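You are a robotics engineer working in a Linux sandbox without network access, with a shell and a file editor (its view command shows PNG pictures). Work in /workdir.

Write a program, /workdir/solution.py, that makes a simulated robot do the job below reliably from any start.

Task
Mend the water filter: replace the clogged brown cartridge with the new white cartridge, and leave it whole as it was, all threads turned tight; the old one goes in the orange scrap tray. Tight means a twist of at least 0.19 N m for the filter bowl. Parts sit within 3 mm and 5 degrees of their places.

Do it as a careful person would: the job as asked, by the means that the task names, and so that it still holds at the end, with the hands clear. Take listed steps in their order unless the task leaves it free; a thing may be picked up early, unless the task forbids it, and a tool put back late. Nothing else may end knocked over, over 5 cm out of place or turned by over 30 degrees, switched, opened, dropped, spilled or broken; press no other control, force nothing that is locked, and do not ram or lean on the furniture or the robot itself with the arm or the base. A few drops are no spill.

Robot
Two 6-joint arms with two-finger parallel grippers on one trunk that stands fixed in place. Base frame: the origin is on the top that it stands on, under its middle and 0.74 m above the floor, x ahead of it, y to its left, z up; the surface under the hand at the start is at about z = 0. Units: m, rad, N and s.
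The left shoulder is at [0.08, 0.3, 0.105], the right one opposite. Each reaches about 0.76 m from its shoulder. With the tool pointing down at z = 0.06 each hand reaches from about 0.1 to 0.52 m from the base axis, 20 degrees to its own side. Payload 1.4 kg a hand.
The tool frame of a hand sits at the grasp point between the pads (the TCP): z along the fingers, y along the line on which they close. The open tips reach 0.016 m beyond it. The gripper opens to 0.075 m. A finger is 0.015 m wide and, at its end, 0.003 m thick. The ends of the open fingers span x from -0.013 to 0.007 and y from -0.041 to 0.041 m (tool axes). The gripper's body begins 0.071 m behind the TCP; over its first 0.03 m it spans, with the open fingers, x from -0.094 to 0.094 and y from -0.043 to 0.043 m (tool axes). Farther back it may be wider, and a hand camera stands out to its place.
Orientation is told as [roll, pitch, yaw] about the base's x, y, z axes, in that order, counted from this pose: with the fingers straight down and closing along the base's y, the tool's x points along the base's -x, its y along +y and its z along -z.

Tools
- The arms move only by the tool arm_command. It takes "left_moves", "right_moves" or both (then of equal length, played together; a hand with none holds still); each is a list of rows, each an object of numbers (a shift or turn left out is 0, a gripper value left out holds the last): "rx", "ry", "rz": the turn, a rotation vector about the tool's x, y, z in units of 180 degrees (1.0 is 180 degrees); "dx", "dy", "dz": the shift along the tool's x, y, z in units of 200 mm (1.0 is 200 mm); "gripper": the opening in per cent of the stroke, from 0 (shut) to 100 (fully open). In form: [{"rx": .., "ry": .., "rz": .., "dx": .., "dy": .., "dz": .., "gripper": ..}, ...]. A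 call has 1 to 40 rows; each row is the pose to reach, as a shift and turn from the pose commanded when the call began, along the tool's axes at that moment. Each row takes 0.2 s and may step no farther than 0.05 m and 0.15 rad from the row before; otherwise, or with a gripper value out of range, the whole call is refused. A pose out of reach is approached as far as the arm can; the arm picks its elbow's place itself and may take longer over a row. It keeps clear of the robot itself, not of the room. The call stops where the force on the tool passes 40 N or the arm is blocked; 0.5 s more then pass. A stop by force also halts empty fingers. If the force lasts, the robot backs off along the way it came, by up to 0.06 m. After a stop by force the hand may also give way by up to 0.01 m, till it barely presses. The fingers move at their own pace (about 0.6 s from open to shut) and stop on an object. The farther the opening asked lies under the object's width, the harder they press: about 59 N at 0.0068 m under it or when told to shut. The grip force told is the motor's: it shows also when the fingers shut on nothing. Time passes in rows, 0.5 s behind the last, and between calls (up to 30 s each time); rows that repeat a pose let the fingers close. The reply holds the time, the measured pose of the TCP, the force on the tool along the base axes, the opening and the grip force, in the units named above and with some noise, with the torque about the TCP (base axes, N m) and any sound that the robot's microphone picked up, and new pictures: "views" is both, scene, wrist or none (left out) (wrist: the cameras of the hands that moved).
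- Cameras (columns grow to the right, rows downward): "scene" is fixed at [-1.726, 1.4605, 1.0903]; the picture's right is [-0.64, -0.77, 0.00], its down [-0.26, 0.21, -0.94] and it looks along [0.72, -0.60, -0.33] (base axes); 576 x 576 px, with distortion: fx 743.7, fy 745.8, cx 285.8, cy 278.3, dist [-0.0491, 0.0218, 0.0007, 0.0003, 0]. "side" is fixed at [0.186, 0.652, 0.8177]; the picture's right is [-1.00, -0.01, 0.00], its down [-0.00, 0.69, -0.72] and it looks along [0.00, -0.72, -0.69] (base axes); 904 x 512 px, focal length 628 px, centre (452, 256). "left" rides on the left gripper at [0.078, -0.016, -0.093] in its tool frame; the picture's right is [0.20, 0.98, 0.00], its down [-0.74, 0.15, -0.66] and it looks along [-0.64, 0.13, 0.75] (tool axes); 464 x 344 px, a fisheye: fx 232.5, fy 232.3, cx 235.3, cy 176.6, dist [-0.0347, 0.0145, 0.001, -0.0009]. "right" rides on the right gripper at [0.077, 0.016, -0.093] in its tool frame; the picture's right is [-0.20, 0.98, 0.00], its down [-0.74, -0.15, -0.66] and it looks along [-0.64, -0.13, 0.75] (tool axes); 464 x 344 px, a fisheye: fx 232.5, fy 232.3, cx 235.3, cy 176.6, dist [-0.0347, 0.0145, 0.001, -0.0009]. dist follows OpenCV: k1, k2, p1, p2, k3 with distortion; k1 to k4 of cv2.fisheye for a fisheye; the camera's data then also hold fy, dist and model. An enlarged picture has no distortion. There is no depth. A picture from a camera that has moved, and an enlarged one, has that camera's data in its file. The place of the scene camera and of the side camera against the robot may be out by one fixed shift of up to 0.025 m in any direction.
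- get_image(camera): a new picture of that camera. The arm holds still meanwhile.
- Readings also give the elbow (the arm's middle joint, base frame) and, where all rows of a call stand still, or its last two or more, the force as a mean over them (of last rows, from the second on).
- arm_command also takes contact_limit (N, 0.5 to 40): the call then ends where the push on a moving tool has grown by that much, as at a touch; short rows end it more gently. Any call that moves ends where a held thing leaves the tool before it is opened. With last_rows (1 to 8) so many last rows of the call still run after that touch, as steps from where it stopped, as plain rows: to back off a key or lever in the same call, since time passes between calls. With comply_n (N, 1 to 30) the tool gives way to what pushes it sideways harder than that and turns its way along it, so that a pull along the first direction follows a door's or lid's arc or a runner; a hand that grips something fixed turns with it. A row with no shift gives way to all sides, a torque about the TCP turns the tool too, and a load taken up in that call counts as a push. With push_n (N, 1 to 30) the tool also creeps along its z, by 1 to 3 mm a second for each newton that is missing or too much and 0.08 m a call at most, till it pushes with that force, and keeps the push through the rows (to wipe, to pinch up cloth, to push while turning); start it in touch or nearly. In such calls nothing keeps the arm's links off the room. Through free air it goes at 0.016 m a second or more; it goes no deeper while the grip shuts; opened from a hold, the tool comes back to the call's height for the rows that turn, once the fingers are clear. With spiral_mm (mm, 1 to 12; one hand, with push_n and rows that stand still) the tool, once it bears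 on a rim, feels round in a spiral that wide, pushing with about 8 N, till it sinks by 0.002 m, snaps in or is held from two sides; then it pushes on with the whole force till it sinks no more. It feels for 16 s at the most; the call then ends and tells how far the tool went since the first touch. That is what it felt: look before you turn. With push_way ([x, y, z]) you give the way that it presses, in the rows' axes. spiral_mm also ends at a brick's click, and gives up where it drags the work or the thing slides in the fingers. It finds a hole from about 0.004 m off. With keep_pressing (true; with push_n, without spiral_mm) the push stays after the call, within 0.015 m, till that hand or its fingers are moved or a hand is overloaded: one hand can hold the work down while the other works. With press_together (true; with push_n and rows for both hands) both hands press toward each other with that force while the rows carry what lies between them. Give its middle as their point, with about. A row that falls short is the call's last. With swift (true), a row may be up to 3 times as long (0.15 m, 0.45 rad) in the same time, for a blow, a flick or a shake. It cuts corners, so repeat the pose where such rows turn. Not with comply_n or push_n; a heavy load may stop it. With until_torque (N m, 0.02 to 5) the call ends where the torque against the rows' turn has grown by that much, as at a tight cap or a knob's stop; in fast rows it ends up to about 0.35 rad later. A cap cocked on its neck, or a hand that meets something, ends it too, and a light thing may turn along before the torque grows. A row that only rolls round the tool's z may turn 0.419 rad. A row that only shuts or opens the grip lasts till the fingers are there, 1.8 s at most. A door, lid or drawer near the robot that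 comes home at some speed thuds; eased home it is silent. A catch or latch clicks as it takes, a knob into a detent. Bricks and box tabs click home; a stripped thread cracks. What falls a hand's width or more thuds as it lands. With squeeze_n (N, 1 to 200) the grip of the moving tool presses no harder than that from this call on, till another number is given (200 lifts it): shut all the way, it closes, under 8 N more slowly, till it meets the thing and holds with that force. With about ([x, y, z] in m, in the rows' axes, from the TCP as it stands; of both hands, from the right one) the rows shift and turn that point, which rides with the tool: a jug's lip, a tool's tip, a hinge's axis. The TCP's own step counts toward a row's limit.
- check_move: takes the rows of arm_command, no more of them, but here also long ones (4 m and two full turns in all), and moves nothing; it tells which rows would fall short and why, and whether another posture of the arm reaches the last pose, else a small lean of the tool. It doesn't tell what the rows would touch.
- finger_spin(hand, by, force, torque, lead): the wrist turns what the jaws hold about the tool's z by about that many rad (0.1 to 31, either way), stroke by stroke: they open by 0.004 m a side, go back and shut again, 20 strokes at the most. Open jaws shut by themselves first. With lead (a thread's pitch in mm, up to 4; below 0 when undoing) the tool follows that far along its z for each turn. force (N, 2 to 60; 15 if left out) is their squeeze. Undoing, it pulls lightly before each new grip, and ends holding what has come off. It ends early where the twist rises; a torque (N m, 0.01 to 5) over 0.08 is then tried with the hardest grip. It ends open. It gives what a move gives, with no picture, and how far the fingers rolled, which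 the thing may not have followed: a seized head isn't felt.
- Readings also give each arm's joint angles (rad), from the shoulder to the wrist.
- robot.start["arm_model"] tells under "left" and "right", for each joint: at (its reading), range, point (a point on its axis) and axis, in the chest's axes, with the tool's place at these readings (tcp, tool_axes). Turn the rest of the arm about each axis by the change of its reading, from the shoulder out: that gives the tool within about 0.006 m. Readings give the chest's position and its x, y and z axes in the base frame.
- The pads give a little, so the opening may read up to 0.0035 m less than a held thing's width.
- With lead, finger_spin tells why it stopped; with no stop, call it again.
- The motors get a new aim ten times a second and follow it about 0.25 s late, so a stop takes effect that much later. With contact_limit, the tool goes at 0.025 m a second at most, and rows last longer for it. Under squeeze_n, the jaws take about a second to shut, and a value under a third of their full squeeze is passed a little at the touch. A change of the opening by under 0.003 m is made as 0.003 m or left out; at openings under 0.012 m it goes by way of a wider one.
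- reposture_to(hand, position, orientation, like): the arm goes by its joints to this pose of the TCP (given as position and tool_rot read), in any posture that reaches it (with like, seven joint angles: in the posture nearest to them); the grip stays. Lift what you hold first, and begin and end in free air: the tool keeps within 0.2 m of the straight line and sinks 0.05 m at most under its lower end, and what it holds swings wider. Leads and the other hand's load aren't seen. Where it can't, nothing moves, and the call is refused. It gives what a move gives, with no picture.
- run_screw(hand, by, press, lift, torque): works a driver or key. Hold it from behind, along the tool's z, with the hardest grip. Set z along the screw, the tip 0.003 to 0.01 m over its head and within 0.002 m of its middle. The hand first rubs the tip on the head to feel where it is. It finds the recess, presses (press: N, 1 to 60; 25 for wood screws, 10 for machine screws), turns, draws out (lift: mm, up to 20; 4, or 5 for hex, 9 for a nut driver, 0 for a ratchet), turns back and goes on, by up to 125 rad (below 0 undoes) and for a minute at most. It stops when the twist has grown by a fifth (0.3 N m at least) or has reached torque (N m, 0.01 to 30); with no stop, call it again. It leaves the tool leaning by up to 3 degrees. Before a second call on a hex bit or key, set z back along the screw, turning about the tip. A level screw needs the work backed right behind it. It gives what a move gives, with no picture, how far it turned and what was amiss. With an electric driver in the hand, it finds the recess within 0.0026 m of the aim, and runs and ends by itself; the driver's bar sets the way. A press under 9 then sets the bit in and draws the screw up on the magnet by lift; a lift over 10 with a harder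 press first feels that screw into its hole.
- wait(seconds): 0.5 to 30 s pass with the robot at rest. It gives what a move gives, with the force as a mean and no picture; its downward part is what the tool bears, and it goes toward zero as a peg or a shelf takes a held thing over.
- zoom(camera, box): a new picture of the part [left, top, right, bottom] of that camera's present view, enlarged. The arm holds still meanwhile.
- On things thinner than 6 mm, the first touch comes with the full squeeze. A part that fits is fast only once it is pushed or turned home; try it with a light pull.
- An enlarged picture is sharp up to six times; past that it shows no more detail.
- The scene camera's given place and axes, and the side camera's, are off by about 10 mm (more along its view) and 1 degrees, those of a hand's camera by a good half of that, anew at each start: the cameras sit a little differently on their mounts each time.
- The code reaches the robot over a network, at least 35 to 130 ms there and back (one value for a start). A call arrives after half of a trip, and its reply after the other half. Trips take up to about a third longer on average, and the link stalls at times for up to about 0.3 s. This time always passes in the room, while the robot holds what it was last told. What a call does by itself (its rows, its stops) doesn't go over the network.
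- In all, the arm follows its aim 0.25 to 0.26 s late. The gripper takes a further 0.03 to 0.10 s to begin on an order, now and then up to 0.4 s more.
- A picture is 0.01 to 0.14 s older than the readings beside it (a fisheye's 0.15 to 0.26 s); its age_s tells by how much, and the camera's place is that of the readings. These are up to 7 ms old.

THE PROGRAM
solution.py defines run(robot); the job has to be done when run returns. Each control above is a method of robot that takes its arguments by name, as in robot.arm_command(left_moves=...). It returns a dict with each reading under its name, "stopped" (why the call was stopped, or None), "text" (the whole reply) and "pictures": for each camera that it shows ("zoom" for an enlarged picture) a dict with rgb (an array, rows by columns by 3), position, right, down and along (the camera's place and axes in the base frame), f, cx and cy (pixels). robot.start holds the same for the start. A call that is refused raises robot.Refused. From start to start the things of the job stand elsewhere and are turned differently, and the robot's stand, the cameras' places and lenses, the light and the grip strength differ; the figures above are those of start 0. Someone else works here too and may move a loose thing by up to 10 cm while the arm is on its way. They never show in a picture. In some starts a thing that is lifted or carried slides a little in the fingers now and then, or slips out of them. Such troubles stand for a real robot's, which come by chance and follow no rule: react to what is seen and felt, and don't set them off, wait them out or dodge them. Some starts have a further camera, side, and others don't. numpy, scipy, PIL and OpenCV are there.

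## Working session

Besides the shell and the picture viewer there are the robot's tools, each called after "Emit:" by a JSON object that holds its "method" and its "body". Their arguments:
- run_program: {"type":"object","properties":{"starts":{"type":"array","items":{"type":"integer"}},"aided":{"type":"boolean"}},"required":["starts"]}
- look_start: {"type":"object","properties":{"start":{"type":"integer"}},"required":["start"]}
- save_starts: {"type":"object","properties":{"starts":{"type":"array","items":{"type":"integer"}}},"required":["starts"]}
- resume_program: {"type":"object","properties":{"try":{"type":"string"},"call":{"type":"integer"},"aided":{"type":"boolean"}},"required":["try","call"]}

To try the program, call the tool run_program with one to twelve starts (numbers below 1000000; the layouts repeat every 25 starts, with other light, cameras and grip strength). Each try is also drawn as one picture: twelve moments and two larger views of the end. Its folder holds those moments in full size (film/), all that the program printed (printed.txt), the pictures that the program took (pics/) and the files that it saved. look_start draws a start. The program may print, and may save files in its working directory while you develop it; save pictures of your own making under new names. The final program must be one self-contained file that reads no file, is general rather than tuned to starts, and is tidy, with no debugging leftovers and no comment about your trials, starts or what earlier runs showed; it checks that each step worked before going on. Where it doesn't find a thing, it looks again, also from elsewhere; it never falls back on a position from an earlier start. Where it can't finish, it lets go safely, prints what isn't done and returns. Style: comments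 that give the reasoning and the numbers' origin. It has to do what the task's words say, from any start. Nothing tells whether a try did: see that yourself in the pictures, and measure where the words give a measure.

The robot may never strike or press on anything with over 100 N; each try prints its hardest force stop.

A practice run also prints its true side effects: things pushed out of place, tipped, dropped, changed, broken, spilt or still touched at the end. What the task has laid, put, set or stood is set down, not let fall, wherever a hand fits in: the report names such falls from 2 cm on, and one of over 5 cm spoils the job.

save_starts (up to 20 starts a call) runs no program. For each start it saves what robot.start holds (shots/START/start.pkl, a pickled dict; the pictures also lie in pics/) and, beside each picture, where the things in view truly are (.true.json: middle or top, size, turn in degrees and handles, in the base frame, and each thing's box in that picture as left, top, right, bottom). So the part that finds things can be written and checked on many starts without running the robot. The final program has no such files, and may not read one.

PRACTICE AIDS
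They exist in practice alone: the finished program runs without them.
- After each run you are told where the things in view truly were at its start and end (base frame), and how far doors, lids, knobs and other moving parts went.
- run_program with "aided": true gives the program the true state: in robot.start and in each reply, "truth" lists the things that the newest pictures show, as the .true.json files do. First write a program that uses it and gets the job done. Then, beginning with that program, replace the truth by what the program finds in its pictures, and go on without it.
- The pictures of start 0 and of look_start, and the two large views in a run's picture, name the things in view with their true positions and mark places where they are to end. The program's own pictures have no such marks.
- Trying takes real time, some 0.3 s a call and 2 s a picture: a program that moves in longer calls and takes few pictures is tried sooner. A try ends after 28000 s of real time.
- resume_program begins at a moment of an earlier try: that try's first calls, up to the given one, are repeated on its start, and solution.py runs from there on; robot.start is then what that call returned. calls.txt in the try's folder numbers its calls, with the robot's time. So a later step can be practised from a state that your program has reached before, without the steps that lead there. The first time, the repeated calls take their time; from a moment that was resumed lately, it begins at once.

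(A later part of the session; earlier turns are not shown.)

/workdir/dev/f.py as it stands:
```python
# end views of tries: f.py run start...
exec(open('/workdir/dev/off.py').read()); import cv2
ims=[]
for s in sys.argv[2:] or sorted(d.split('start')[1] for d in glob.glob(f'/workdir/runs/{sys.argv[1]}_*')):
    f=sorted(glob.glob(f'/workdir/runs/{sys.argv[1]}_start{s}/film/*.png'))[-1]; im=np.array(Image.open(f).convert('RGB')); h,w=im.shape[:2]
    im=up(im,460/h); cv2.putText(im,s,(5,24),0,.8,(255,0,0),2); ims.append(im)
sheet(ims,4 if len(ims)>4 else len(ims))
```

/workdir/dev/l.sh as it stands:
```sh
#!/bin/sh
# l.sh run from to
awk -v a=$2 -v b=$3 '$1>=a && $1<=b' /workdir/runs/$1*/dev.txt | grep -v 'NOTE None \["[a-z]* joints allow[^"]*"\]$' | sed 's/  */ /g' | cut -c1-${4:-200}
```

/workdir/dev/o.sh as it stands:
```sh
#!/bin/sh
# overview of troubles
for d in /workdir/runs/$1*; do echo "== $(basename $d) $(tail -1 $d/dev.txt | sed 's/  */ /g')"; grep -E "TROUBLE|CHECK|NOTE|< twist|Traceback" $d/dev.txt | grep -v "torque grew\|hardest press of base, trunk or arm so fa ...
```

Emit:
{"method": "run_program", "body": {"starts": [178,180,182,184,186,188,190,191,194,197,198,199], "aided": true}}

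```text
start 178: the program ran to its end; ended at 1113 s after 871 calls; force stops 0; side effects: none; picture: runs/041_start178/film.png
truly, at the start (base frame, m): white cartridge middle [0.021, 0.09, 0.016], turned 175.0 degrees; mesh screen middle [0.165, 0.23, 0.076], turned -90.0 degrees; resin cartridge middle [0.165, 0.229, 0.093], turned -91.0 degrees; mesh screen middle [0.166, 0.229, 0.111], turned -91.0 degrees; carbon cartridge middle [0.166, 0.228, 0.128], turned -94.0 degrees; top strainer middle [0.166, 0.229, 0.146], turned -93.0 degrees; filter bowl middle [0.165, 0.23, 0.107], turned -87.0 degrees; clogged brown cartridge middle [0.165, 0.23, 0.058], turned -90.0 degrees; filter leaflet middle [0.417, 0.342, 0.133], turned -70.0 degrees; orange scrap tray middle [0.219, -0.097, 0.014], turned -112.0 degrees
truly, at the end (base frame, m): white cartridge middle [0.164, 0.229, 0.058], turned -108.0 degrees; mesh screen middle [0.164, 0.229, 0.076], turned -89.0 degrees; resin cartridge middle [0.164, 0.229, 0.093], turned -91.0 degrees; mesh screen middle [0.165, 0.228, 0.111], turned -91.0 degrees; carbon cartridge middle [0.165, 0.227, 0.128], turned -94.0 degrees; top strainer middle [0.165, 0.228, 0.146], turned -93.0 degrees; filter bowl middle [0.165, 0.23, 0.107], turned -52.0 degrees; clogged brown cartridge middle [0.219, -0.095, 0.02], turned 129.0 degrees; orange scrap tray top [0.219, -0.097, 0.004], turned -112.0 degrees; filter leaflet middle [0.417, 0.342, 0.133], turned -70.0 degrees
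Planning anew: the white cartridge stands 0.016 m from where it was seen.
The filter is whole and tight. The brown cartridge is in the tray.

start 180: the program ran to its end; ended at 936 s after 740 calls; force stops 0; side effects: none; picture: runs/041_start180/film.png
truly, at the start (base frame, m): white cartridge middle [0.018, 0.125, 0.016], turned -115.0 degrees; mesh screen middle [0.165, 0.13, 0.076], turned -90.0 degrees; resin cartridge middle [0.165, 0.13, 0.093], turned -90.0 degrees; mesh screen middle [0.165, 0.13, 0.111], turned -90.0 degrees; carbon cartridge middle [0.165, 0.13, 0.128], turned -90.0 degrees; top strainer middle [0.165, 0.13, 0.146], turned -90.0 degrees; filter bowl middle [0.165, 0.13, 0.107], turned -90.0 degrees; clogged brown cartridge middle [0.165, 0.13, 0.058], turned -90.0 degrees; orange scrap tray top [0.17, -0.08, 0.004], turned -75.0 degrees; filter leaflet middle [0.409, 0.033, 0.133], turned -101.0 degrees; orange scrap tray middle [0.17, -0.08, 0.014], turned -75.0 degrees
truly, at the end (base frame, m): 
The filter is whole and tight. The brown cartridge is in the tray.

start 182: the program ran to its end; ended at 1059 s after 904 calls; force stops 0; side effects: none; picture: runs/041_start182/film.png
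truly, at the start (base frame, m): white cartridge middle [0.03, -0.14, 0.016], turned -74.0 degrees; mesh screen middle [0.165, -0.07, 0.076], turned -90.0 degrees; resin cartridge middle [0.165, -0.07, 0.093], turned -90.0 degrees; mesh screen middle [0.165, -0.07, 0.111], turned -90.0 degrees; carbon cartridge middle [0.165, -0.07, 0.128], turned -90.0 degrees; top strainer middle [0.165, -0.07, 0.146], turned -90.0 degrees; filter bowl middle [0.165, -0.07, 0.107], turned -90.0 degrees; clogged brown cartridge middle [0.165, -0.07, 0.058], turned -90.0 degrees; orange scrap tray top [0.222, -0.35, 0.004], turned -62.0 degrees; orange scrap tray middle [0.222, -0.35, 0.014], turned -62.0 degrees; filter leaflet middle [0.432, -0.135, 0.133], turned -89.0 degrees
truly, at the end (base frame, m): white cartridge middle [0.165, -0.07, 0.058], turned -83.0 degrees; mesh screen middle [0.165, -0.07, 0.076], turned -87.0 degrees; resin cartridge middle [0.165, -0.07, 0.093], turned -108.0 degrees; mesh screen middle [0.165, -0.071, 0.111], turned -108.0 degrees; carbon cartridge middle [0.165, -0.071, 0.128], turned -106.0 degrees; top strainer middle [0.164, -0.071, 0.146], turned -106.0 degrees; filter bowl middle [0.165, -0.07, 0.107], turned -65.0 degrees; clogged brown cartridge middle [0.225, -0.35, 0.02], turned -30.0 degrees; orange scrap tray top [0.222, -0.35, 0.004], turned -62.0 degrees; orange scrap tray middle [0.222, -0.35, 0.014], turned -62.0 degrees; filter leaflet middle [0.432, -0.135, 0.133], turned -89.0 degrees
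Planning anew: the white cartridge stands 0.035 m from where it was seen.
Planning anew: the scrap tray stands 0.029 m from where it was seen.
The filter is whole and tight. The brown cartridge is in the tray.

start 184: the program ran to its end; ended at 1156 s after 943 calls; force stops 0; side effects: none; picture: runs/041_start184/film.png
truly, at the start (base frame, m): white cartridge middle [0.044, 0.143, 0.016], turned 126.0 degrees; mesh screen middle [0.165, 0.23, 0.076], turned -90.0 degrees; resin cartridge middle [0.165, 0.229, 0.093], turned -91.0 degrees; mesh screen middle [0.166, 0.229, 0.111], turned -91.0 degrees; carbon cartridge middle [0.166, 0.228, 0.128], turned -94.0 degrees; top strainer middle [0.166, 0.229, 0.146], turned -93.0 degrees; filter bowl middle [0.165, 0.23, 0.107], turned -87.0 degrees; clogged brown cartridge middle [0.165, 0.23, 0.058], turned -90.0 degrees; filter leaflet middle [0.415, 0.351, 0.133], turned -89.0 degrees; orange scrap tray middle [0.174, -0.022, 0.014], turned 20.0 degrees
truly, at the end (base frame, m): white cartridge middle [0.165, 0.229, 0.058], turned -179.0 degrees; mesh screen middle [0.164, 0.229, 0.076], turned -21.0 degrees; resin cartridge middle [0.164, 0.228, 0.093], turned -97.0 degrees; mesh screen middle [0.165, 0.227, 0.111], turned -97.0 degrees; carbon cartridge middle [0.165, 0.227, 0.128], turned -97.0 degrees; top strainer middle [0.165, 0.228, 0.146], turned -97.0 degrees; filter bowl middle [0.165, 0.23, 0.107], turned -51.0 degrees; clogged brown cartridge middle [0.174, -0.023, 0.02], turned 69.0 degrees; orange scrap tray top [0.174, -0.022, 0.004], turned 20.0 degrees; filter leaflet middle [0.415, 0.351, 0.133], turned -89.0 degrees
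Trying again: the brown cartridge slipped out.
Trying again: the right hand was stopped: out of reach.
Planning anew: the white cartridge stands 0.017 m from where it was seen.
Trying again: the white cartridge slipped out.
The filter is whole and tight. The brown cartridge is in the tray.

start 186: the program ran to its end; ended at 824 s after 665 calls; force stops 0; side effects: none; picture: runs/041_start186/film.png
truly, at the start (base frame, m): white cartridge middle [0.014, 0.116, 0.016], turned -162.0 degrees; mesh screen middle [0.165, 0.13, 0.076], turned -90.0 degrees; resin cartridge middle [0.165, 0.13, 0.093], turned -90.0 degrees; mesh screen middle [0.165, 0.13, 0.111], turned -90.0 degrees; carbon cartridge middle [0.165, 0.13, 0.128], turned -90.0 degrees; top strainer middle [0.165, 0.13, 0.146], turned -90.0 degrees; filter bowl middle [0.165, 0.13, 0.107], turned -90.0 degrees; clogged brown cartridge middle [0.165, 0.13, 0.058], turned -90.0 degrees; filter leaflet middle [0.469, 0.071, 0.133], turned -79.0 degrees; orange scrap tray middle [0.191, -0.094, 0.014], turned -58.0 degrees
truly, at the end (base frame, m): 
Trying again: the brown cartridge can't be made out in the hand.
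The filter is whole and tight. The brown cartridge is in the tray.

start 188: the program ran to its end; ended at 1169 s after 900 calls; force stops 0; side effects: none; picture: runs/041_start188/film.png
truly, at the start (base frame, m): white cartridge middle [0.016, -0.158, 0.016], turned 136.0 degrees; mesh screen middle [0.165, 0.03, 0.076], turned -90.0 degrees; resin cartridge middle [0.165, 0.03, 0.093], turned -90.0 degrees; mesh screen middle [0.165, 0.03, 0.111], turned -90.0 degrees; carbon cartridge middle [0.165, 0.03, 0.128], turned -90.0 degrees; top strainer middle [0.165, 0.03, 0.146], turned -90.0 degrees; filter bowl middle [0.165, 0.03, 0.107], turned -90.0 degrees; clogged brown cartridge middle [0.165, 0.03, 0.058], turned -90.0 degrees; orange scrap tray top [0.197, -0.236, 0.004], turned -114.0 degrees; orange scrap tray middle [0.197, -0.236, 0.014], turned -114.0 degrees; filter leaflet middle [0.449, -0.014, 0.133], turned -96.0 degrees
truly, at the end (base frame, m): 
The filter is whole and tight. The brown cartridge is in the tray.

start 190: the program ran to its end; ended at 1154 s after 959 calls; force stops 0; side effects: none; picture: runs/041_start190/film.png
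truly, at the start (base frame, m): white cartridge middle [0.022, 0.156, 0.016], turned 152.0 degrees; mesh screen middle [0.165, 0.13, 0.076], turned -90.0 degrees; resin cartridge middle [0.165, 0.13, 0.093], turned -90.0 degrees; mesh screen middle [0.165, 0.13, 0.111], turned -90.0 degrees; carbon cartridge middle [0.165, 0.13, 0.128], turned -90.0 degrees; top strainer middle [0.165, 0.13, 0.146], turned -90.0 degrees; filter bowl middle [0.165, 0.13, 0.107], turned -90.0 degrees; clogged brown cartridge middle [0.165, 0.13, 0.058], turned -90.0 degrees; orange scrap tray top [0.173, -0.121, 0.004], turned 160.0 degrees; filter leaflet middle [0.417, 0.25, 0.133], turned -97.0 degrees; orange scrap tray middle [0.173, -0.121, 0.014], turned 160.0 degrees
truly, at the end (base frame, m): white cartridge middle [0.165, 0.129, 0.058], turned 171.0 degrees; mesh screen middle [0.165, 0.13, 0.076], turned -110.0 degrees; resin cartridge middle [0.165, 0.13, 0.093], turned -95.0 degrees; mesh screen middle [0.165, 0.13, 0.111], turned -95.0 degrees; carbon cartridge middle [0.165, 0.13, 0.128], turned -92.0 degrees; top strainer middle [0.165, 0.13, 0.146], turned -92.0 degrees; filter bowl middle [0.165, 0.13, 0.107], turned 2.0 degrees; clogged brown cartridge middle [0.18, -0.118, 0.02], turned 82.0 degrees; orange scrap tray top [0.173, -0.121, 0.004], turned 160.0 degrees; filter leaflet middle [0.417, 0.25, 0.133], turned -97.0 degrees
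The filter is whole and tight. The brown cartridge is in the tray.

start 191: the program ran to its end; ended at 1221 s after 1075 calls; force stops 0; side effects: none; picture: runs/041_start191/film.png
truly, at the start (base frame, m): white cartridge middle [0.06, -0.147, 0.016], turned -34.0 degrees; mesh screen middle [0.165, -0.07, 0.076], turned -90.0 degrees; resin cartridge middle [0.165, -0.07, 0.093], turned -90.0 degrees; mesh screen middle [0.165, -0.07, 0.111], turned -90.0 degrees; carbon cartridge middle [0.165, -0.07, 0.128], turned -90.0 degrees; top strainer middle [0.165, -0.07, 0.146], turned -90.0 degrees; filter bowl middle [0.165, -0.07, 0.107], turned -90.0 degrees; clogged brown cartridge middle [0.165, -0.07, 0.058], turned -90.0 degrees; orange scrap tray top [0.204, -0.241, 0.004], turned -71.0 degrees; orange scrap tray middle [0.204, -0.241, 0.014], turned -71.0 degrees; filter leaflet middle [0.452, -0.164, 0.133], turned -102.0 degrees
truly, at the end (base frame, m): white cartridge middle [0.165, -0.071, 0.058], turned -10.0 degrees; mesh screen middle [0.165, -0.07, 0.076], turned -81.0 degrees; resin cartridge middle [0.165, -0.071, 0.093], turned -80.0 degrees; mesh screen middle [0.165, -0.071, 0.111], turned -80.0 degrees; carbon cartridge middle [0.164, -0.071, 0.128], turned -79.0 degrees; top strainer middle [0.164, -0.07, 0.146], turned -79.0 degrees; filter bowl middle [0.165, -0.07, 0.107], turned 21.0 degrees; clogged brown cartridge middle [0.2, -0.245, 0.02], turned -16.0 degrees; orange scrap tray top [0.204, -0.241, 0.004], turned -71.0 degrees; filter leaflet middle [0.452, -0.164, 0.133], turned -102.0 degrees; orange scrap tray middle [0.204, -0.241, 0.014], turned -71.0 degrees
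Trying again: the bowl didn't come up.
Planning anew: the filter stands 0.037 m from where it was seen.
Planning anew: the filter stands 0.027 m from where it was seen.
Planning anew: the filter stands 0.027 m from where it was seen.
The filter is whole and tight. The brown cartridge is in the tray.

start 194: the program ran to its end; ended at 1104 s after 884 calls; force stops 0; side effects: none; picture: runs/041_start194/film.png
truly, at the start (base frame, m): white cartridge middle [0.024, 0.098, 0.016], turned 114.0 degrees; mesh screen middle [0.165, 0.23, 0.076], turned -90.0 degrees; resin cartridge middle [0.165, 0.229, 0.093], turned -91.0 degrees; mesh screen middle [0.166, 0.229, 0.111], turned -91.0 degrees; carbon cartridge middle [0.166, 0.228, 0.128], turned -94.0 degrees; top strainer middle [0.166, 0.229, 0.146], turned -93.0 degrees; filter bowl middle [0.165, 0.23, 0.107], turned -87.0 degrees; clogged brown cartridge middle [0.165, 0.23, 0.058], turned -90.0 degrees; orange scrap tray top [0.159, -0.108, 0.004], turned -93.0 degrees; filter leaflet middle [0.393, 0.096, 0.133], turned -103.0 degrees; orange scrap tray middle [0.159, -0.108, 0.014], turned -93.0 degrees
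truly, at the end (base frame, m): white cartridge middle [0.165, 0.231, 0.058], turned -122.0 degrees; mesh screen middle [0.165, 0.23, 0.076], turned -43.0 degrees; resin cartridge middle [0.165, 0.23, 0.093], turned -97.0 degrees; mesh screen middle [0.166, 0.23, 0.111], turned -97.0 degrees; carbon cartridge middle [0.165, 0.229, 0.128], turned -97.0 degrees; top strainer middle [0.165, 0.23, 0.146], turned -97.0 degrees; filter bowl middle [0.165, 0.23, 0.107], turned -48.0 degrees; clogged brown cartridge middle [0.159, -0.108, 0.02], turned 145.0 degrees; orange scrap tray top [0.159, -0.108, 0.004], turned -93.0 degrees; filter leaflet middle [0.393, 0.096, 0.133], turned -103.0 degrees
Trying again: the left arm was stopped on its way: stopped in row 5 (left hand): the held thing left the tool; the commanded pose is now the measured one.
The filter is whole and tight. The brown cartridge is in the tray.

start 197: the program ran to its end; ended at 1064 s after 878 calls; force stops 0; side effects: none; picture: runs/041_start197/film.png
truly, at the start (base frame, m): white cartridge middle [0.135, 0.022, 0.016], turned -40.0 degrees; mesh screen middle [0.165, 0.23, 0.076], turned -90.0 degrees; resin cartridge middle [0.165, 0.229, 0.093], turned -91.0 degrees; mesh screen middle [0.166, 0.229, 0.111], turned -91.0 degrees; carbon cartridge middle [0.166, 0.228, 0.128], turned -94.0 degrees; top strainer middle [0.166, 0.229, 0.146], turned -93.0 degrees; filter bowl middle [0.165, 0.23, 0.107], turned -88.0 degrees; clogged brown cartridge middle [0.165, 0.23, 0.058], turned -90.0 degrees; orange scrap tray top [0.177, -0.11, 0.004], turned -101.0 degrees; filter leaflet middle [0.429, 0.198, 0.133], turned -99.0 degrees; orange scrap tray middle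 [0.177, -0.11, 0.014], turned -101.0 degrees
truly, at the end (base frame, m): 
The filter is whole and tight. The brown cartridge is in the tray.

start 198: the program ran to its end; ended at 931 s after 712 calls; force stops 0; side effects: none; picture: runs/041_start198/film.png
truly, at the start (base frame, m): white cartridge middle [0.093, -0.054, 0.016], turned -71.0 degrees; mesh screen middle [0.165, 0.13, 0.076], turned -90.0 degrees; resin cartridge middle [0.165, 0.13, 0.093], turned -90.0 degrees; mesh screen middle [0.165, 0.13, 0.111], turned -90.0 degrees; carbon cartridge middle [0.165, 0.13, 0.128], turned -90.0 degrees; top strainer middle [0.165, 0.13, 0.146], turned -90.0 degrees; filter bowl middle [0.165, 0.13, 0.107], turned -90.0 degrees; clogged brown cartridge middle [0.165, 0.13, 0.058], turned -90.0 degrees; orange scrap tray top [0.278, -0.145, 0.004], turned -125.0 degrees; filter leaflet middle [0.454, 0.199, 0.133], turned -107.0 degrees; orange scrap tray middle [0.278, -0.145, 0.014], turned -125.0 degrees
truly, at the end (base frame, m): white cartridge middle [0.165, 0.129, 0.058], turned -130.0 degrees; mesh screen middle [0.164, 0.13, 0.076], turned -81.0 degrees; resin cartridge middle [0.165, 0.129, 0.093], turned -72.0 degrees; mesh screen middle [0.165, 0.129, 0.111], turned -72.0 degrees; carbon cartridge middle [0.165, 0.13, 0.128], turned -73.0 degrees; top strainer middle [0.165, 0.13, 0.146], turned -73.0 degrees; filter bowl middle [0.165, 0.13, 0.107], turned 24.0 degrees; clogged brown cartridge middle [0.277, -0.142, 0.02], turned 51.0 degrees; orange scrap tray top [0.278, -0.145, 0.004], turned -125.0 degrees; filter leaflet middle [0.454, 0.199, 0.133], turned -107.0 degrees; orange scrap tray middle [0.278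, -0.145, 0.014], turned -125.0 degrees
The filter is whole and tight. The brown cartridge is in the tray.

start 199: the program ran to its end; ended at 861 s after 695 calls; force stops 0; side effects: none; picture: runs/041_start199/film.png
truly, at the start (base frame, m): white cartridge middle [0.188, -0.045, 0.016], turned 95.0 degrees; mesh screen middle [0.165, 0.13, 0.076], turned -90.0 degrees; resin cartridge middle [0.165, 0.13, 0.093], turned -90.0 degrees; mesh screen middle [0.165, 0.13, 0.111], turned -90.0 degrees; carbon cartridge middle [0.165, 0.13, 0.128], turned -90.0 degrees; top strainer middle [0.165, 0.13, 0.146], turned -90.0 degrees; filter bowl middle [0.165, 0.13, 0.107], turned -90.0 degrees; clogged brown cartridge middle [0.165, 0.13, 0.058], turned -90.0 degrees; orange scrap tray top [0.208, -0.185, 0.004], turned -93.0 degrees; filter leaflet middle [0.482, 0.26, 0.133], turned -85.0 degrees; orange scrap tray middle [0.208, -0.185, 0.014], turned -93.0 degrees
truly, at the end (base frame, m): white cartridge middle [0.165, 0.129, 0.058], turned 107.0 degrees; mesh screen middle [0.165, 0.13, 0.076], turned -90.0 degrees; resin cartridge middle [0.165, 0.13, 0.093], turned -90.0 degrees; mesh screen middle [0.165, 0.13, 0.111], turned -90.0 degrees; carbon cartridge middle [0.165, 0.13, 0.128], turned -88.0 degrees; top strainer middle [0.165, 0.13, 0.146], turned -88.0 degrees; filter bowl middle [0.165, 0.13, 0.107], turned -21.0 degrees; clogged brown cartridge middle [0.21, -0.186, 0.02], turned 46.0 degrees; orange scrap tray top [0.209, -0.185, 0.004], turned -93.0 degrees; filter leaflet middle [0.482, 0.26, 0.133], turned -85.0 degrees; orange scrap tray middle [0.209, -0.185, 0.014], turned -93.0 degrees
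The filter is whole and tight. The brown cartridge is in the tray.
```

```bash
cd /workdir; cp -r src src_041; sh dev/o.sh 041 200 16 | grep -v "head pan"; python3 dev/f.py 041; grep -h OFFSET runs/041*/dev.txt | awk '{print $4,$5,$6,$7}' | tr '\n' ' ' | fold -w 200
```

```text
== 041_start178  871 1113.2 END real 1631 cpu 52
 362 491.5 ! TROUBLE the white cartridge stands 0.016 m from where it was seen
 866 1101.6 < twist 0.4756
== 041_start180  740 936.1 END real 1392 cpu 56
 735 924.8 < twist 0.4213
== 041_start182  904 1058.6 END real 1556 cpu 58
 339 430.1 ! TROUBLE the white cartridge stands 0.035 m from where it was seen
 455 563.0 ! TROUBLE the scrap tray stands 0.029 m from where it was seen
 899 1048.7 < twist 0.4366
== 041_start184  943 1156.3 END real 1682 cpu 53
 402 496.3 NOTE stopped in row 5 (left hand): the held thing left the tool; the commanded pose is now the measured one ['stopped in row 5 (left hand): the held thing left the tool; the commanded pose 
 402 496.3 ! TROUBLE the brown cartridge slipped out
 519 632.4 NOTE None ["right hand out of reach, approached as far as the arm can: row 2 (row 2: the arm would meet the robot's body; short by 0.011 m and 0.0 rad)"]
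 519 632.4 ! TROUBLE the right hand was stopped: out of reach
 528 651.9 ! TROUBLE the white cartridge stands 0.017 m from where it was seen
 543 664.3 NOTE stopped in row 9 (left hand): the held thing left the tool; the commanded pose is now the measured one ['stopped in row 9 (left hand): the held thing left the tool; the commanded pose 
 543 664.3 ! TROUBLE the white cartridge slipped out
 938 1144.7 < twist 0.6378
== 041_start186  665 823.5 END real 1259 cpu 42
 349 435.9 ! TROUBLE the brown cartridge can't be made out in the hand
 660 813.6 < twist 0.5815
== 041_start188  900 1168.8 END real 1607 cpu 60
 895 1159.3 < twist 0.4204
== 041_start190  959 1153.8 END real 1669 cpu 53
 954 1143.2 < twist 0.6362
== 041_start191 1075 1221.0 END real 1754 cpu 58
 307 428.3 ! TROUBLE the bowl didn't come up
 316 444.7 ! TROUBLE the filter stands 0.037 m from where it was seen
 536 650.7 ! TROUBLE the filter stands 0.027 m from where it was seen
 711 825.1 ! TROUBLE the filter stands 0.027 m from where it was seen
1070 1211.6 < twist 0.4422
== 041_start194  884 1104.0 END real 1621 cpu 61
 508 626.5 NOTE stopped in row 5 (left hand): the held thing left the tool; the commanded pose is now the measured one ['stopped in row 5 (left hand): the held thing left the tool; the commanded pose 
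 508 626.5 ! TROUBLE the left arm was stopped on its way: stopped in row 5 (left hand): the held thing left the tool; the commanded pose is now the measured one
 879 1091.6 < twist 0.7756
== 041_start197  878 1063.6 END real 1653 cpu 52
 873 1051.2 < twist 0.5416
== 041_start198  712 930.8 END real 1433 cpu 40
 707 920.5 < twist 0.4204
== 041_start199  695 860.7 END real 1357 cpu 44
 690 850.0 < twist 0.6025
[-1.4 -1.2 -4.0]  [0.6 1.1 -0.5]  [-0.1 -0.2 -0.0]  [-0.3 0.6 -0.8]  [-0.1 -0.7 -4.1]  [0.6 0.7 -0.6]  [0.3 0.7 0.0]  [-0.9 0.2 0.5]  [-0.8 1.9 -3.2]  [-0.8 -0.3 0.4]  [1.5 1.1 -0.5]  [0.9 0.5 -1.1]  
[-0.3 1.8 -2.1]  [-0.7 -0.4 -2.0]  [-0.2 -0.4 -0.5]  [0.2 -0.1 -0.4]  [-0.5 0.2 -3.9]  [0.5 -0.1 0.4]  [0.7 0.5 -1.5]  [0.8 -1.2 -0.9]  [1.8 2.5 -2.1]  [0.8 0.2 0.3]  [-0.9 -0.2 0.0]  [-0.9 -0.9 -1.0]
  [-1.2 -0.8 -4.2]  [1.4 0.6 -1.2]  [-0.6 0.4 0.3]  [-0.8 0.2 -0.5]  [-1.2 -1.5 -4.3]  [0.5 0.2 -0.3]  [-1.0 0.7 -0.5]  [-1.2 0.5 -0.9]  [0.7 -0.8 -3.4]  [-0.5 0.3 -0.1]  [-0.8 0.7 -0.6]  [0.8 -0.4 0.
2]  [-0.3 0.9 -2.9]  [-1.3 -0.0 0.2]  [-0.6 0.6 4.0]  [0.1 1.0 -0.0]  [-1.5 0.0 -0.7]  [-2.0 -1.0 -6.0]  [0.0 -0.7 0.7]  [-1.4 -0.1 -0.9]  [-1.1 0.4 -0.6]  [0.5 0.8 -4.4]  [0.3 -0.4 -0.4]  [-1.5 0.3 0
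.1]  [0.7 -0.4 -0.4]  
```

View /workdir/pics/m.png

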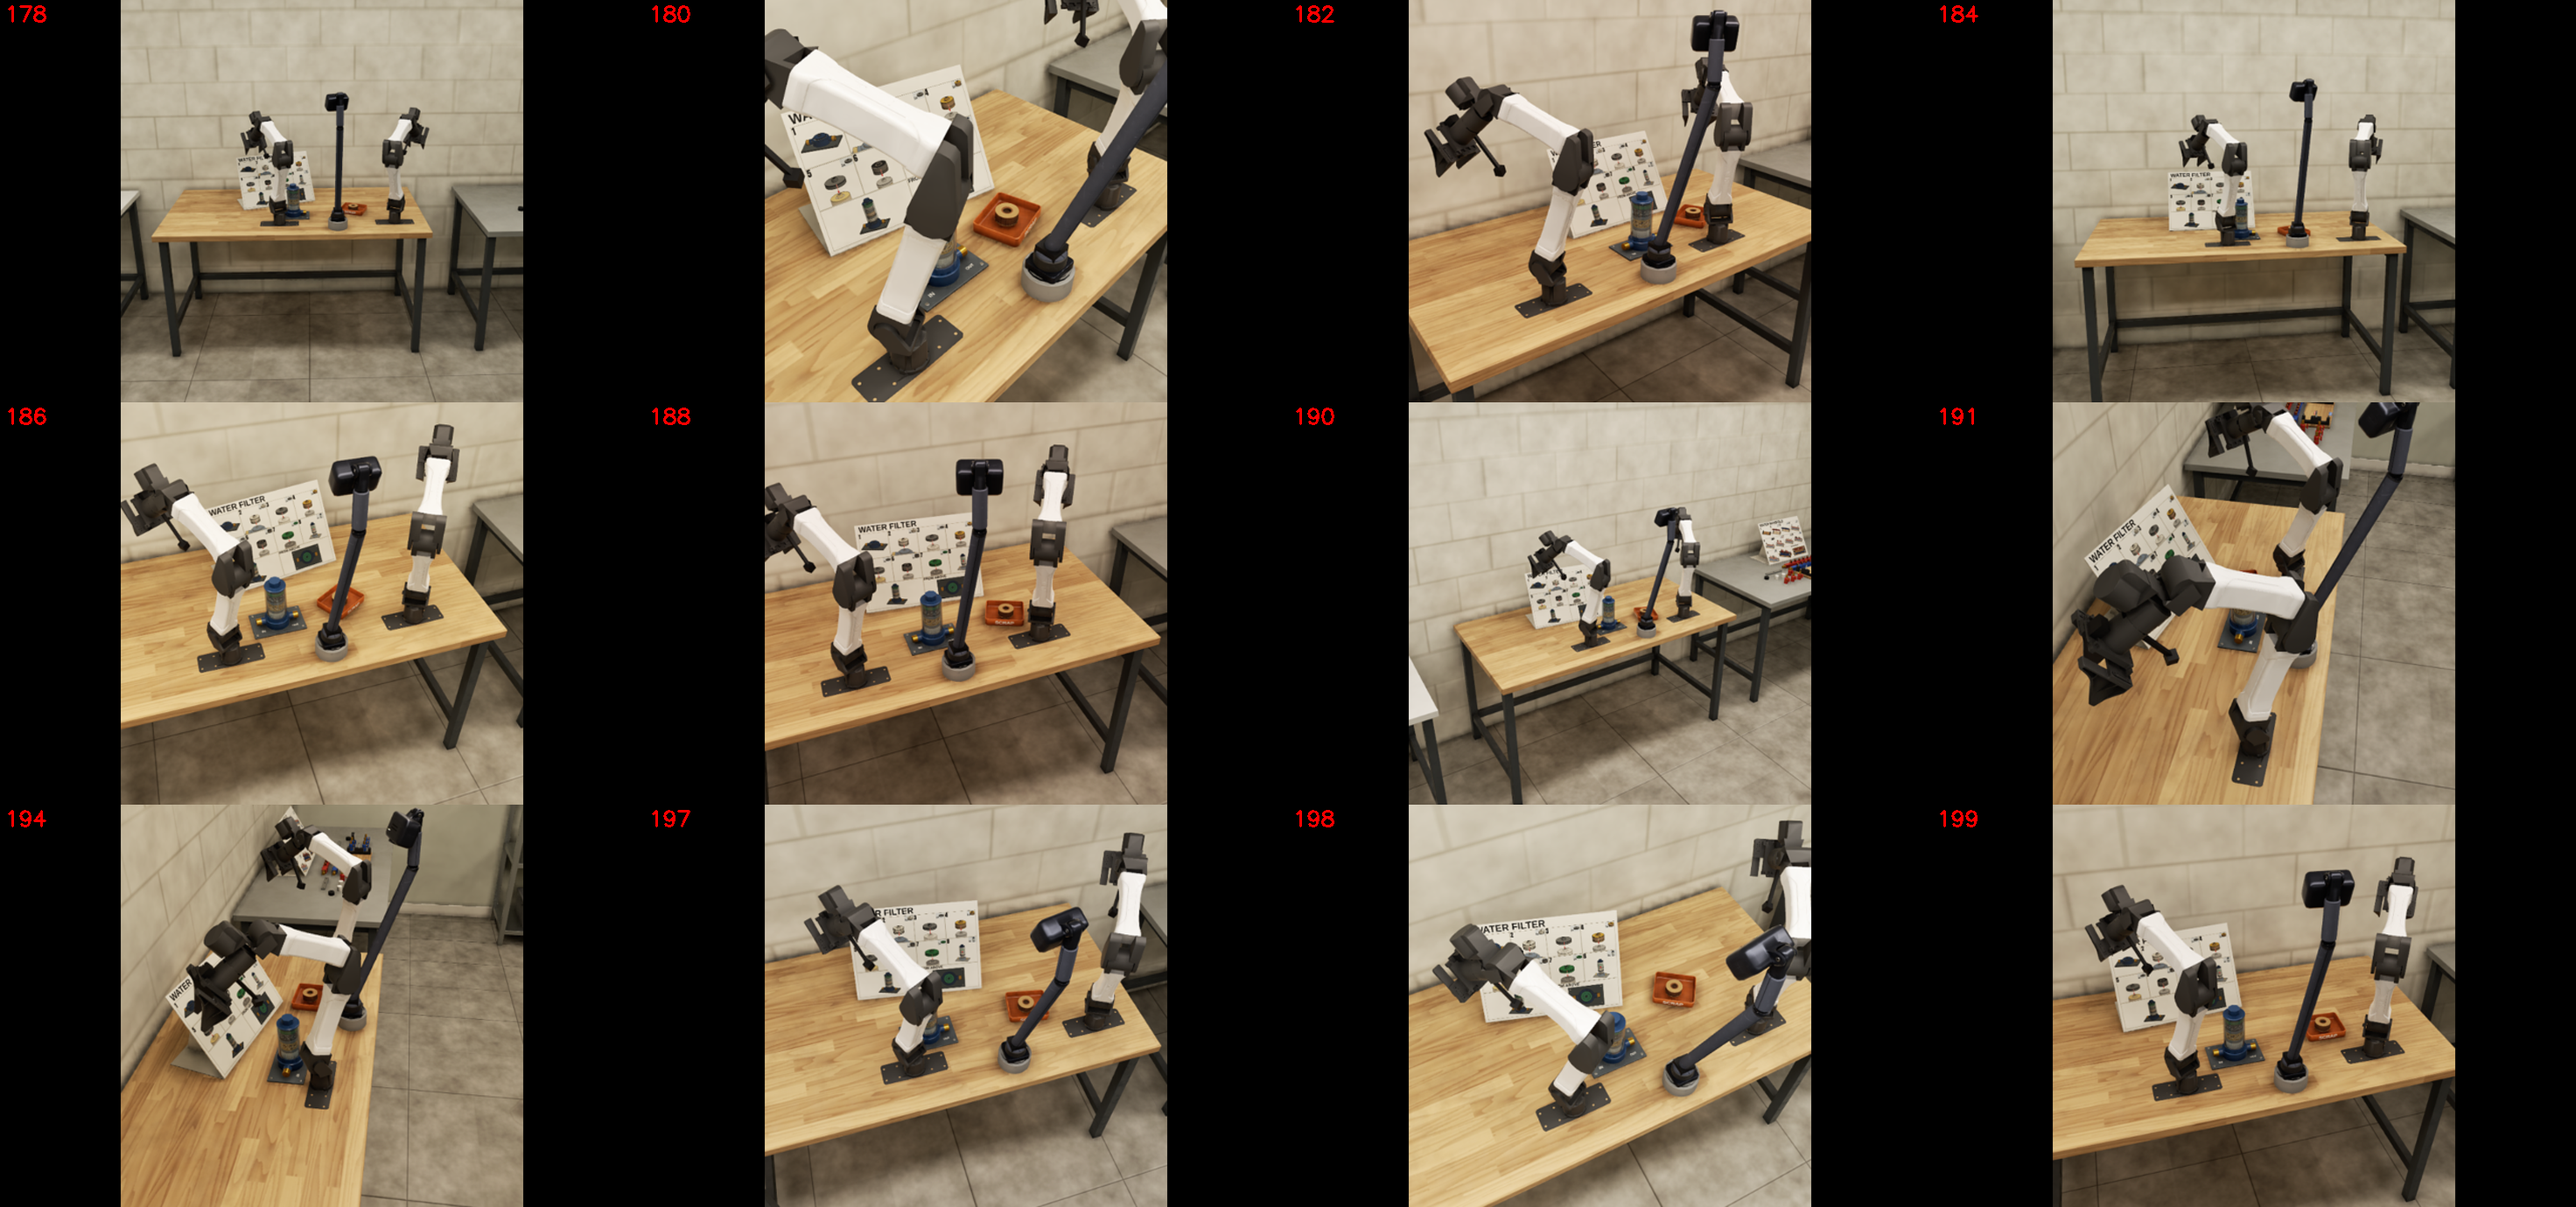

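```bash
cd /workdir; for s in 180 186 188 197; do echo == $s; grep LOOK runs/041_start$s/dev.txt | tail -1 | sed 's/  */ /g' | cut -c1-330; tail -8 runs/041_start$s/dev.txt | grep -o "Y[-0-9]*/[0-9]*" | tail -1; done; sh dev/l.sh 041_start184 396 430 230 | cut -c1-260
```

```text
== 180
 432 541.3 LOOK r tray(170 -80 14 t0) whit(239 359 16 t0) resi(436 -338 16 t0) brow(174 -80 32 t176) mesh(436 -338 34 t0) carb(436 -337 51 t0) top (436 -337 69 t0) bowl(260 -300 73 t0 y172) mesh(323 452 321 t41)
== 186
 358 448.9 LOOK r tray(191 -94 14 t0) whit(14 116 16 t0) resi(430 -280 16 t0) brow(191 -91 28 t178) mesh(430 -280 34 t0) carb(431 -280 51 t0) top (431 -280 69 t0) bowl(268 -281 73 t0 y-45) mesh(319 458 332 t45)
== 188
 497 663.4 LOOK r tray(197 -236 14 t0) whit(127 -148 16 t0) resi(355 360 16 t0) brow(196 -240 31 t178) mesh(355 360 34 t0) carb(356 360 51 t0) top (356 360 69 t0) bowl(268 224 73 t0 y-1) mesh(325 452 318 t40)
== 197
 454 561.0 LOOK r tray(177 -110 14 t0) whit(135 22 16 t0) resi(437 -314 16 t0) brow(180 -107 30 t179) mesh(436 -314 34 t0) carb(436 -314 51 t0) top (437 -314 69 t0) bowl(356 -171 73 t0 y-98) mesh(325 451 316 t41)
 396 491.2 . l n4 p [162.0 221.9 86.8] aim-p [1.6 -0.7 -1.4] [-0.2 -0.4 -0.4] F [-0.7 -1.3 1. ] T [30.0 50.0 60.0] gap 75.0 Y-112/73
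 397 491.2 LOOK l tray(174 -22 14 t0) whit(44 143 16 t0) resi(438 -202 16 t0) mesh(437 -203 34 t0) carb(437 -203 51 t0) brow(166 230 58 t0) top (438 -202 69 t0) bowl(412 -35 73 t0 y-112) mesh(166 229 76 t0)
 397 491.2 fit 0.71 L1.17 at [161.1 219.4 1.4] moved [-0.1 2.0 -0.2] lean [0.6 3.0] <- follow
 398 492.4 . l n2 p [161.7 223.3 85.7] aim-p [0.9 1.3 -0.3] [0.1 -0.2 -0.2] F [ 0.4 -1.9 2.2] T [-20.0 30.0 20.0] gap 75.0 Y-112/73
 399 492.4 LOOK l tray(174 -22 14 t0) whit(44 143 16 t0) resi(438 -202 16 t0) mesh(437 -203 34 t0) carb(437 -203 51 t0) brow(166 230 58 t0) top (438 -202 69 t0) bowl(412 -35 73 t0 y-112) mesh(166 229 76 t0)
 399 492.4 fit 0.72 L1.17 at [160.8 220.0 1.4] moved [-0.2 0.6 -0.1] lean [0.7 3.0] <- follow
 400 494.2 . l n1 g0 30 p [162.4 224.0 85.9] aim-p [0.2 0.6 -0.5] [0.1 -0.2 -0.3] F [-0.3 0. 0.7] T [0.0 10.0 20.0] gap 53.7 Y-112/73
 401 494.2 LOOK l tray(174 -22 14 t0) whit(44 143 16 t0) resi(438 -202 16 t0) mesh(437 -203 34 t0) carb(437 -203 51 t0) brow(165 231 58 t0) top (438 -202 69 t0) bowl(412 -35 73 t0 y-112) mesh(166 230 76 t0)
 401 494.2 fit 0.72 L1.11 at [160.8 219.8 1.5] moved [0.0 -0.2 0.2] lean [0.5 3.4] <- follow
 402 496.3 NOTE stopped in row 5 (left hand): the held thing left the tool; the commanded pose is now the measured one ['stopped in row 5 (left hand): the held thing left the tool; the commanded pose is now the measured one']
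 402 496.3 . l n13 p [163.4 225.2 103.7] aim-p [0.0 0.0 0.0] [0.0 0.0 0.0] F [-0.4 -0.9 -0.5] T [-20.0 0.0 20.0] gap 28.8 Y-112/73
 402 496.3 ! TROUBLE the brown cartridge slipped out
 402 496.3 > recover
 402 496.3 > lose left
 402 496.3 > withdraw left
 403 497.1 . l n1 p [163.3 225.3 103.8] aim-p [0.1 -0.1 -0.1] [0.0 0.1 0.0] F [-0.8 -1. -0.2] T [20.0 30.0 10.0] gap 9.7 Y-112/73
 404 498.4 . l n1 g100 200 p [163.3 225.3 103.8] aim-p [0.1 -0.1 -0.1] [0.0 0.1 0.0] F [ 0.6 -0.5 0.7] T [-10.0 10.0 -40.0] gap 75.0 Y-112/73
 405 500.6 . l n8 p [152.4 229.0 162.8] aim-p [-0.3 0.6 0.2] [0.3 0.4 0.5] F [ 0.5 1.8 -2.8] T [-30.0 -10.0 -50.0] gap 75.0 Y-112/73
 406 500.6 LOOK l tray(174 -22 14 t0) whit(44 143 16 t0) resi(438 -202 16 t0) mesh(437 -203 34 t0) carb(437 -203 51 t0) brow(165 229 58 t0) top (438 -202 69 t0) bowl(412 -35 73 t0 y-112) mesh(165 229 76 t0)
 406 500.6 fit 0.69 L1.23 at [159.9 214.8 2.5] moved [-2.2 -12.2 2.5] lean [0.7 2.6] <- fit_widely
 406 500.6 fit 0.69 L1.23 at [159.9 214.7 2.4] moved [-20.2 -12.3 2.4] lean [0.7 2.6] <- fit_widely
 406 500.6 fit 0.68 L1.23 at [160.0 214.7 2.4] moved [-2.1 -30.3 2.4] lean [0.6 2.6] <- fit_widely
 406 500.6 fit 0.69 L1.23 at [160.7 214.6 2.7] moved [-1.4 -12.4 -15.3] lean [-0.1 2.8] <- fit_widely
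 406 500.6 fit 0.68 L1.23 at [160.7 214.6 2.6] moved [16.6 -12.4 2.6] lean [-0.1 2.8] <- fit_widely
 406 500.6 fit 0.68 L1.23 at [159.9 214.8 2.3] moved [-2.2 5.8 2.3] lean [0.7 2.5] <- fit_widely
 406 500.6 fit 0.70 L1.23 at [160.8 214.6 2.4] moved [-1.3 -12.4 20.4] lean [-0.1 2.8] <- fit_widely
 406 500.6 fit 0.53 L1.09 at [160.8 214.7 2.5] moved [-1.3 -12.3 2.5] lean [-0.5 3.3] <- fit_widely
 406 500.6 fit 0.41 L1.06 at [188.7 215.5 2.2] moved [8.6 -11.5 2.2] lean [0.6 4.6] <- fit_widely
 406 500.6 fit 0.53 L1.09 at [160.8 214.8 2.5] moved [-1.3 -30.2 2.5] lean [-0.4 3.3] <- fit_widely
 406 500.6 fit 0.53 L1.09 at [160.7 214.8 2.7] moved [-1.4 -12.2 -15.3] lean [-0.4 3.3] <- fit_widely
 406 500.6 fit 0.53 L1.09 at [160.8 214.7 2.5] moved [16.7 -12.3 2.5] lean [-0.5 3.3] <- fit_widely
 406 500.6 fit 0.53 L1.09 at [160.8 214.7 2.5] moved [-1.3 5.7 2.5] lean [-0.4 3.2] <- fit_widely
 406 500.6 fit 0.53 L1.09 at [160.9 214.7 2.3] moved [-1.2 -12.3 20.3] lean [-0.5 3.3] <- fit_widely
 406 500.6 STEP ['bas+bro+low', 'whi', 'bow', 'res+upp+car+str'] [None, None]
 406 500.6 > take filter bro+low left h0.033/t10 -1.4061
 407 502.8 . l n1 g100 200 p [152.2 229.1 162.9] aim-p [-0.1 0.5 0.1] [0.3 0.3 0.5] F [ 0.1 1.8 -2.4] T [-20.0 -20.0 -50.0] gap 75.0 Y-112/73
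 409 508.2 . l n21 p [164.3 234.6 125.6] aim-p [-3.4 -0.2 0.5] [-0.2 0.8 -0.1] F [-0.2 -0.9 0.9] T [10.0 -60.0 30.0] gap 75.0 Y-112/73
 410 508.2 LOOK l tray(174 -22 14 t0) whit(44 143 16 t0) resi(438 -202 16 t0) mesh(437 -203 34 t0) carb(437 -203 51 t0) brow(165 229 58 t0) top (438 -202 69 t0) bowl(412 -35 73 t0 y-112) mesh(165 229 76 t0)
 410 508.2 fit 0.67 L1.10 at [159.1 219.1 2.0] moved [-3.0 -7.9 2.0] lean [0.6 2.2] <- fit_widely
 410 508.2 fit 0.64 L1.10 at [156.4 219.0 1.5] moved [-23.7 -8.0 1.5] lean [3.1 2.1] <- fit_widely
 410 508.2 fit 0.66 L1.10 at [159.1 219.1 2.0] moved [-3.0 -25.9 2.0] lean [0.6 2.2] <- fit_widely
 410 508.2 fit 0.62 L1.10 at [158.9 219.2 2.3] moved [-3.2 -7.8 -15.7] lean [0.8 2.3] <- fit_widely
 410 508.2 fit 0.66 L1.10 at [159.2 219.1 2.0] moved [15.1 -7.9 2.0] lean [0.5 2.2] <- fit_widely
 410 508.2 fit 0.67 L1.10 at [159.1 219.1 2.0] moved [-3.0 10.1 2.0] lean [0.6 2.2] <- fit_widely
 410 508.2 fit 0.66 L1.11 at [159.2 219.1 1.8] moved [-2.9 -7.9 19.8] lean [0.6 2.2] <- fit_widely
 410 508.2 > close_in left filter 0.0416
 411 510.0 . l n2 p [158.1 232.3 126.6] aim-p [-1.4 -0.1 1.9] [-0.5 0.4 0.0] F [-1.2 0.3 -2.4] T [0.0 -50.0 70.0] gap 75.0 Y-112/73
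 412 510.0 LOOK l tray(174 -22 14 t0) whit(44 143 16 t0) resi(438 -202 16 t0) mesh(437 -203 34 t0) carb(437 -203 51 t0) brow(165 229 58 t0) top (438 -202 69 t0) bowl(412 -35 73 t0 y-112) mesh(165 229 76 t0)
 412 510.0 fit 0.68 L1.11 at [160.1 218.5 2.5] moved [1.0 -0.6 0.5] lean [0.3 2.4] <- follow
 413 511.6 . l n4 p [160.0 225.4 107.6] aim-p [1.5 0.7 -0.8] [0.0 -0.4 0.7] F [0.8 1.1 1.6] T [-20.0 60.0 -60.0] gap 75.0 Y-112/73
 414 511.6 LOOK l tray(174 -22 14 t0) whit(44 143 16 t0) resi(438 -202 16 t0) mesh(437 -203 34 t0) carb(437 -203 51 t0) brow(165 229 58 t0) top (438 -202 69 t0) bowl(412 -35 73 t0 y-112) mesh(165 229 76 t0)
 414 511.6 fit 0.66 L1.05 at [160.8 219.8 1.7] moved [0.7 1.3 -0.8] lean [0.2 2.2] <- follow
 415 512.9 . l n2 p [160.2 227.3 106.2] aim-p [0.9 1.4 -0.5] [0.4 -0.4 0.4] F [-0.1 -0.9 1.8] T [20.0 30.0 20.0] gap 75.0 Y-112/73
 416 512.9 LOOK l tray(174 -22 14 t0) whit(44 143 16 t0) resi(438 -202 16 t0) mesh(437 -203 34 t0) carb(437 -203 51 t0) brow(165 229 58 t0) top (438 -202 69 t0) bowl(412 -35 73 t0 y-112) mesh(165 229 76 t0)
 416 512.9 fit 0.66 L1.06 at [160.9 220.9 1.4] moved [0.1 1.1 -0.2] lean [0.2 2.1] <- follow
 417 514.5 . l n4 p [161.5 224.0 85.9] aim-p [1.3 0.6 -0.5] [0.3 -0.3 0.9] F [0.6 0.1 1.3] T [0.0 30.0 -10.0] gap 75.0 Y-112/73
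 418 514.5 LOOK l tray(174 -22 14 t0) whit(44 143 16 t0) resi(438 -202 16 t0) mesh(437 -203 34 t0) carb(437 -203 51 t0) brow(165 229 58 t0) top (438 -202 69 t0) bowl(412 -35 73 t0 y-112) mesh(165 229 76 t0)
 418 514.5 fit 0.68 L1.01 at [160.5 220.8 0.9] moved [-0.4 -0.1 -0.6] lean [0.2 1.9] <- follow
 419 515.7 . l n2 p [160.5 223.5 85.8] aim-p [-0.6 2.5 -0.1] [0.5 0.0 0.7] F [1.5 0.1 0.2] T [-20.0 -20.0 -20.0] gap 75.0 Y-112/73
 420 515.7 LOOK l tray(174 -22 14 t0) whit(44 143 16 t0) resi(438 -202 16 t0) mesh(437 -203 34 t0) carb(437 -203 51 t0) brow(165 229 58 t0) top (438 -202 69 t0) bowl(412 -35 73 t0 y-112) mesh(165 229 76 t0)
 420 515.7 fit 0.68 L1.01 at [160.0 221.1 1.1] moved [-0.5 0.3 0.2] lean [0.3 1.9] <- follow
 421 517.6 . l n1 g0 30 p [160.0 223.2 85.8] aim-p [-0.1 2.8 -0.1] [0.4 0.1 0.7] F [ 1.3 -0.1 -0.1] T [-50.0 40.0 -50.0] gap 54.1 Y-112/73
 422 517.6 LOOK l tray(174 -22 14 t0) whit(44 143 16 t0) resi(438 -202 16 t0) mesh(437 -203 34 t0) carb(437 -203 51 t0) brow(165 229 58 t0) top (438 -202 69 t0) bowl(412 -35 73 t0 y-112) mesh(165 229 76 t0)
 422 517.6 fit 0.66 L0.96 at [159.9 221.7 1.0] moved [-0.0 0.6 -0.1] lean [0.3 1.9] <- follow
 423 521.0 . l n13 p [160.1 225.4 130.0] aim-p [0.3 1.4 1.1] [0.1 0.2 -0.2] F [-2.3 0.5 -3.2] T [-40.0 0.0 80.0] gap 54.1 Y-112/73
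 424 521.0 LOOK l tray(174 -22 14 t0) whit(44 143 16 t0) resi(438 -202 16 t0) mesh(437 -203 34 t0) carb(437 -203 51 t0) top (438 -202 69 t0) bowl(412 -35 73 t0 y-112) brow(164 232 102 t0) mesh(165 231 120 t0)
 424 521.0 > parting filter bro+low 
 424 521.0 fit 0.45 L1.09 at [158.1 220.1 4.4] moved [-1.8 -1.6 3.4] lean [0.4 2.1] <- fit
 424 521.0 fit 0.75 L0.31 at [160.3 224.3 86.7] moved [0.2 -0.9 -0.6] lean [0.4 2.2] <- fit
 424 521.0 fit 0.62 L0.70 at [159.5 219.3 2.7] moved [-0.4 -2.4 1.7] lean [0.3 2.3] <- fit
 424 521.0 fit 0.75 L0.22 at [160.4 225.6 112.1] moved [0.2 -0.3 -0.2] lean [0.5 2.1] <- fit
 424 521.0 fit 0.53 L0.92 at [157.9 220.3 4.9] moved [-2.0 -1.5 3.9] lean [0.4 2.0] <- fit
 424 521.0 < parting bro+low
 424 521.0 > recover
 424 521.0 STEP ['bas', 'whi', 'bow', 'res+upp+car+str'] ['bro+low', None]
 424 521.0 > pull_apart left
 426 525.9 . l n17 p [160.6 26.7 346.6] aim-p [-0.4 1.3 4.2] [-1.0 -0.3 -0.3] F [-0.2 -0.1 1.2] T [50.0 10.0 50.0] gap 54.1 Y-112/73
 427 525.9 LOOK l tray(174 -22 14 t0) whit(44 143 16 t0) resi(438 -202 16 t0) mesh(437 -203 34 t0) carb(437 -203 51 t0) top (438 -202 69 t0) bowl(412 -35 73 t0 y-112) mesh(170 14 340 t89) brow(170 -4 340 t89)
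 427 525.9 fit 0.75 L0.31 at [161.6 -17.6 347.5] moved [0.3 -1.2 2.0] lean [-0.0 57.3] <- fit
 427 525.9 fit 0.72 L0.31 at [161.7 -18.2 348.2] moved [0.4 -1.8 2.7] lean [-0.0 57.3] <- fit
 428 526.9 . r n1 g100 200 p [318.9 -450.7 331.3] aim-p [0.9 0.7 -1.3] [0.1 1.0 -0.4] F [-0.3 -0.9 0.2] T [40.0 -20.0 40.0] gap 74.6 Y-112/73
 430 532.2 . r n22 p [159.2 -92.0 331.0] aim-p [2.4 1.5 2.6] [0.1 0.6 0.6] F [-1.4 1.4 1.8] T [-10.0 40.0 -80.0] gap 74.6 Y-112/73
```

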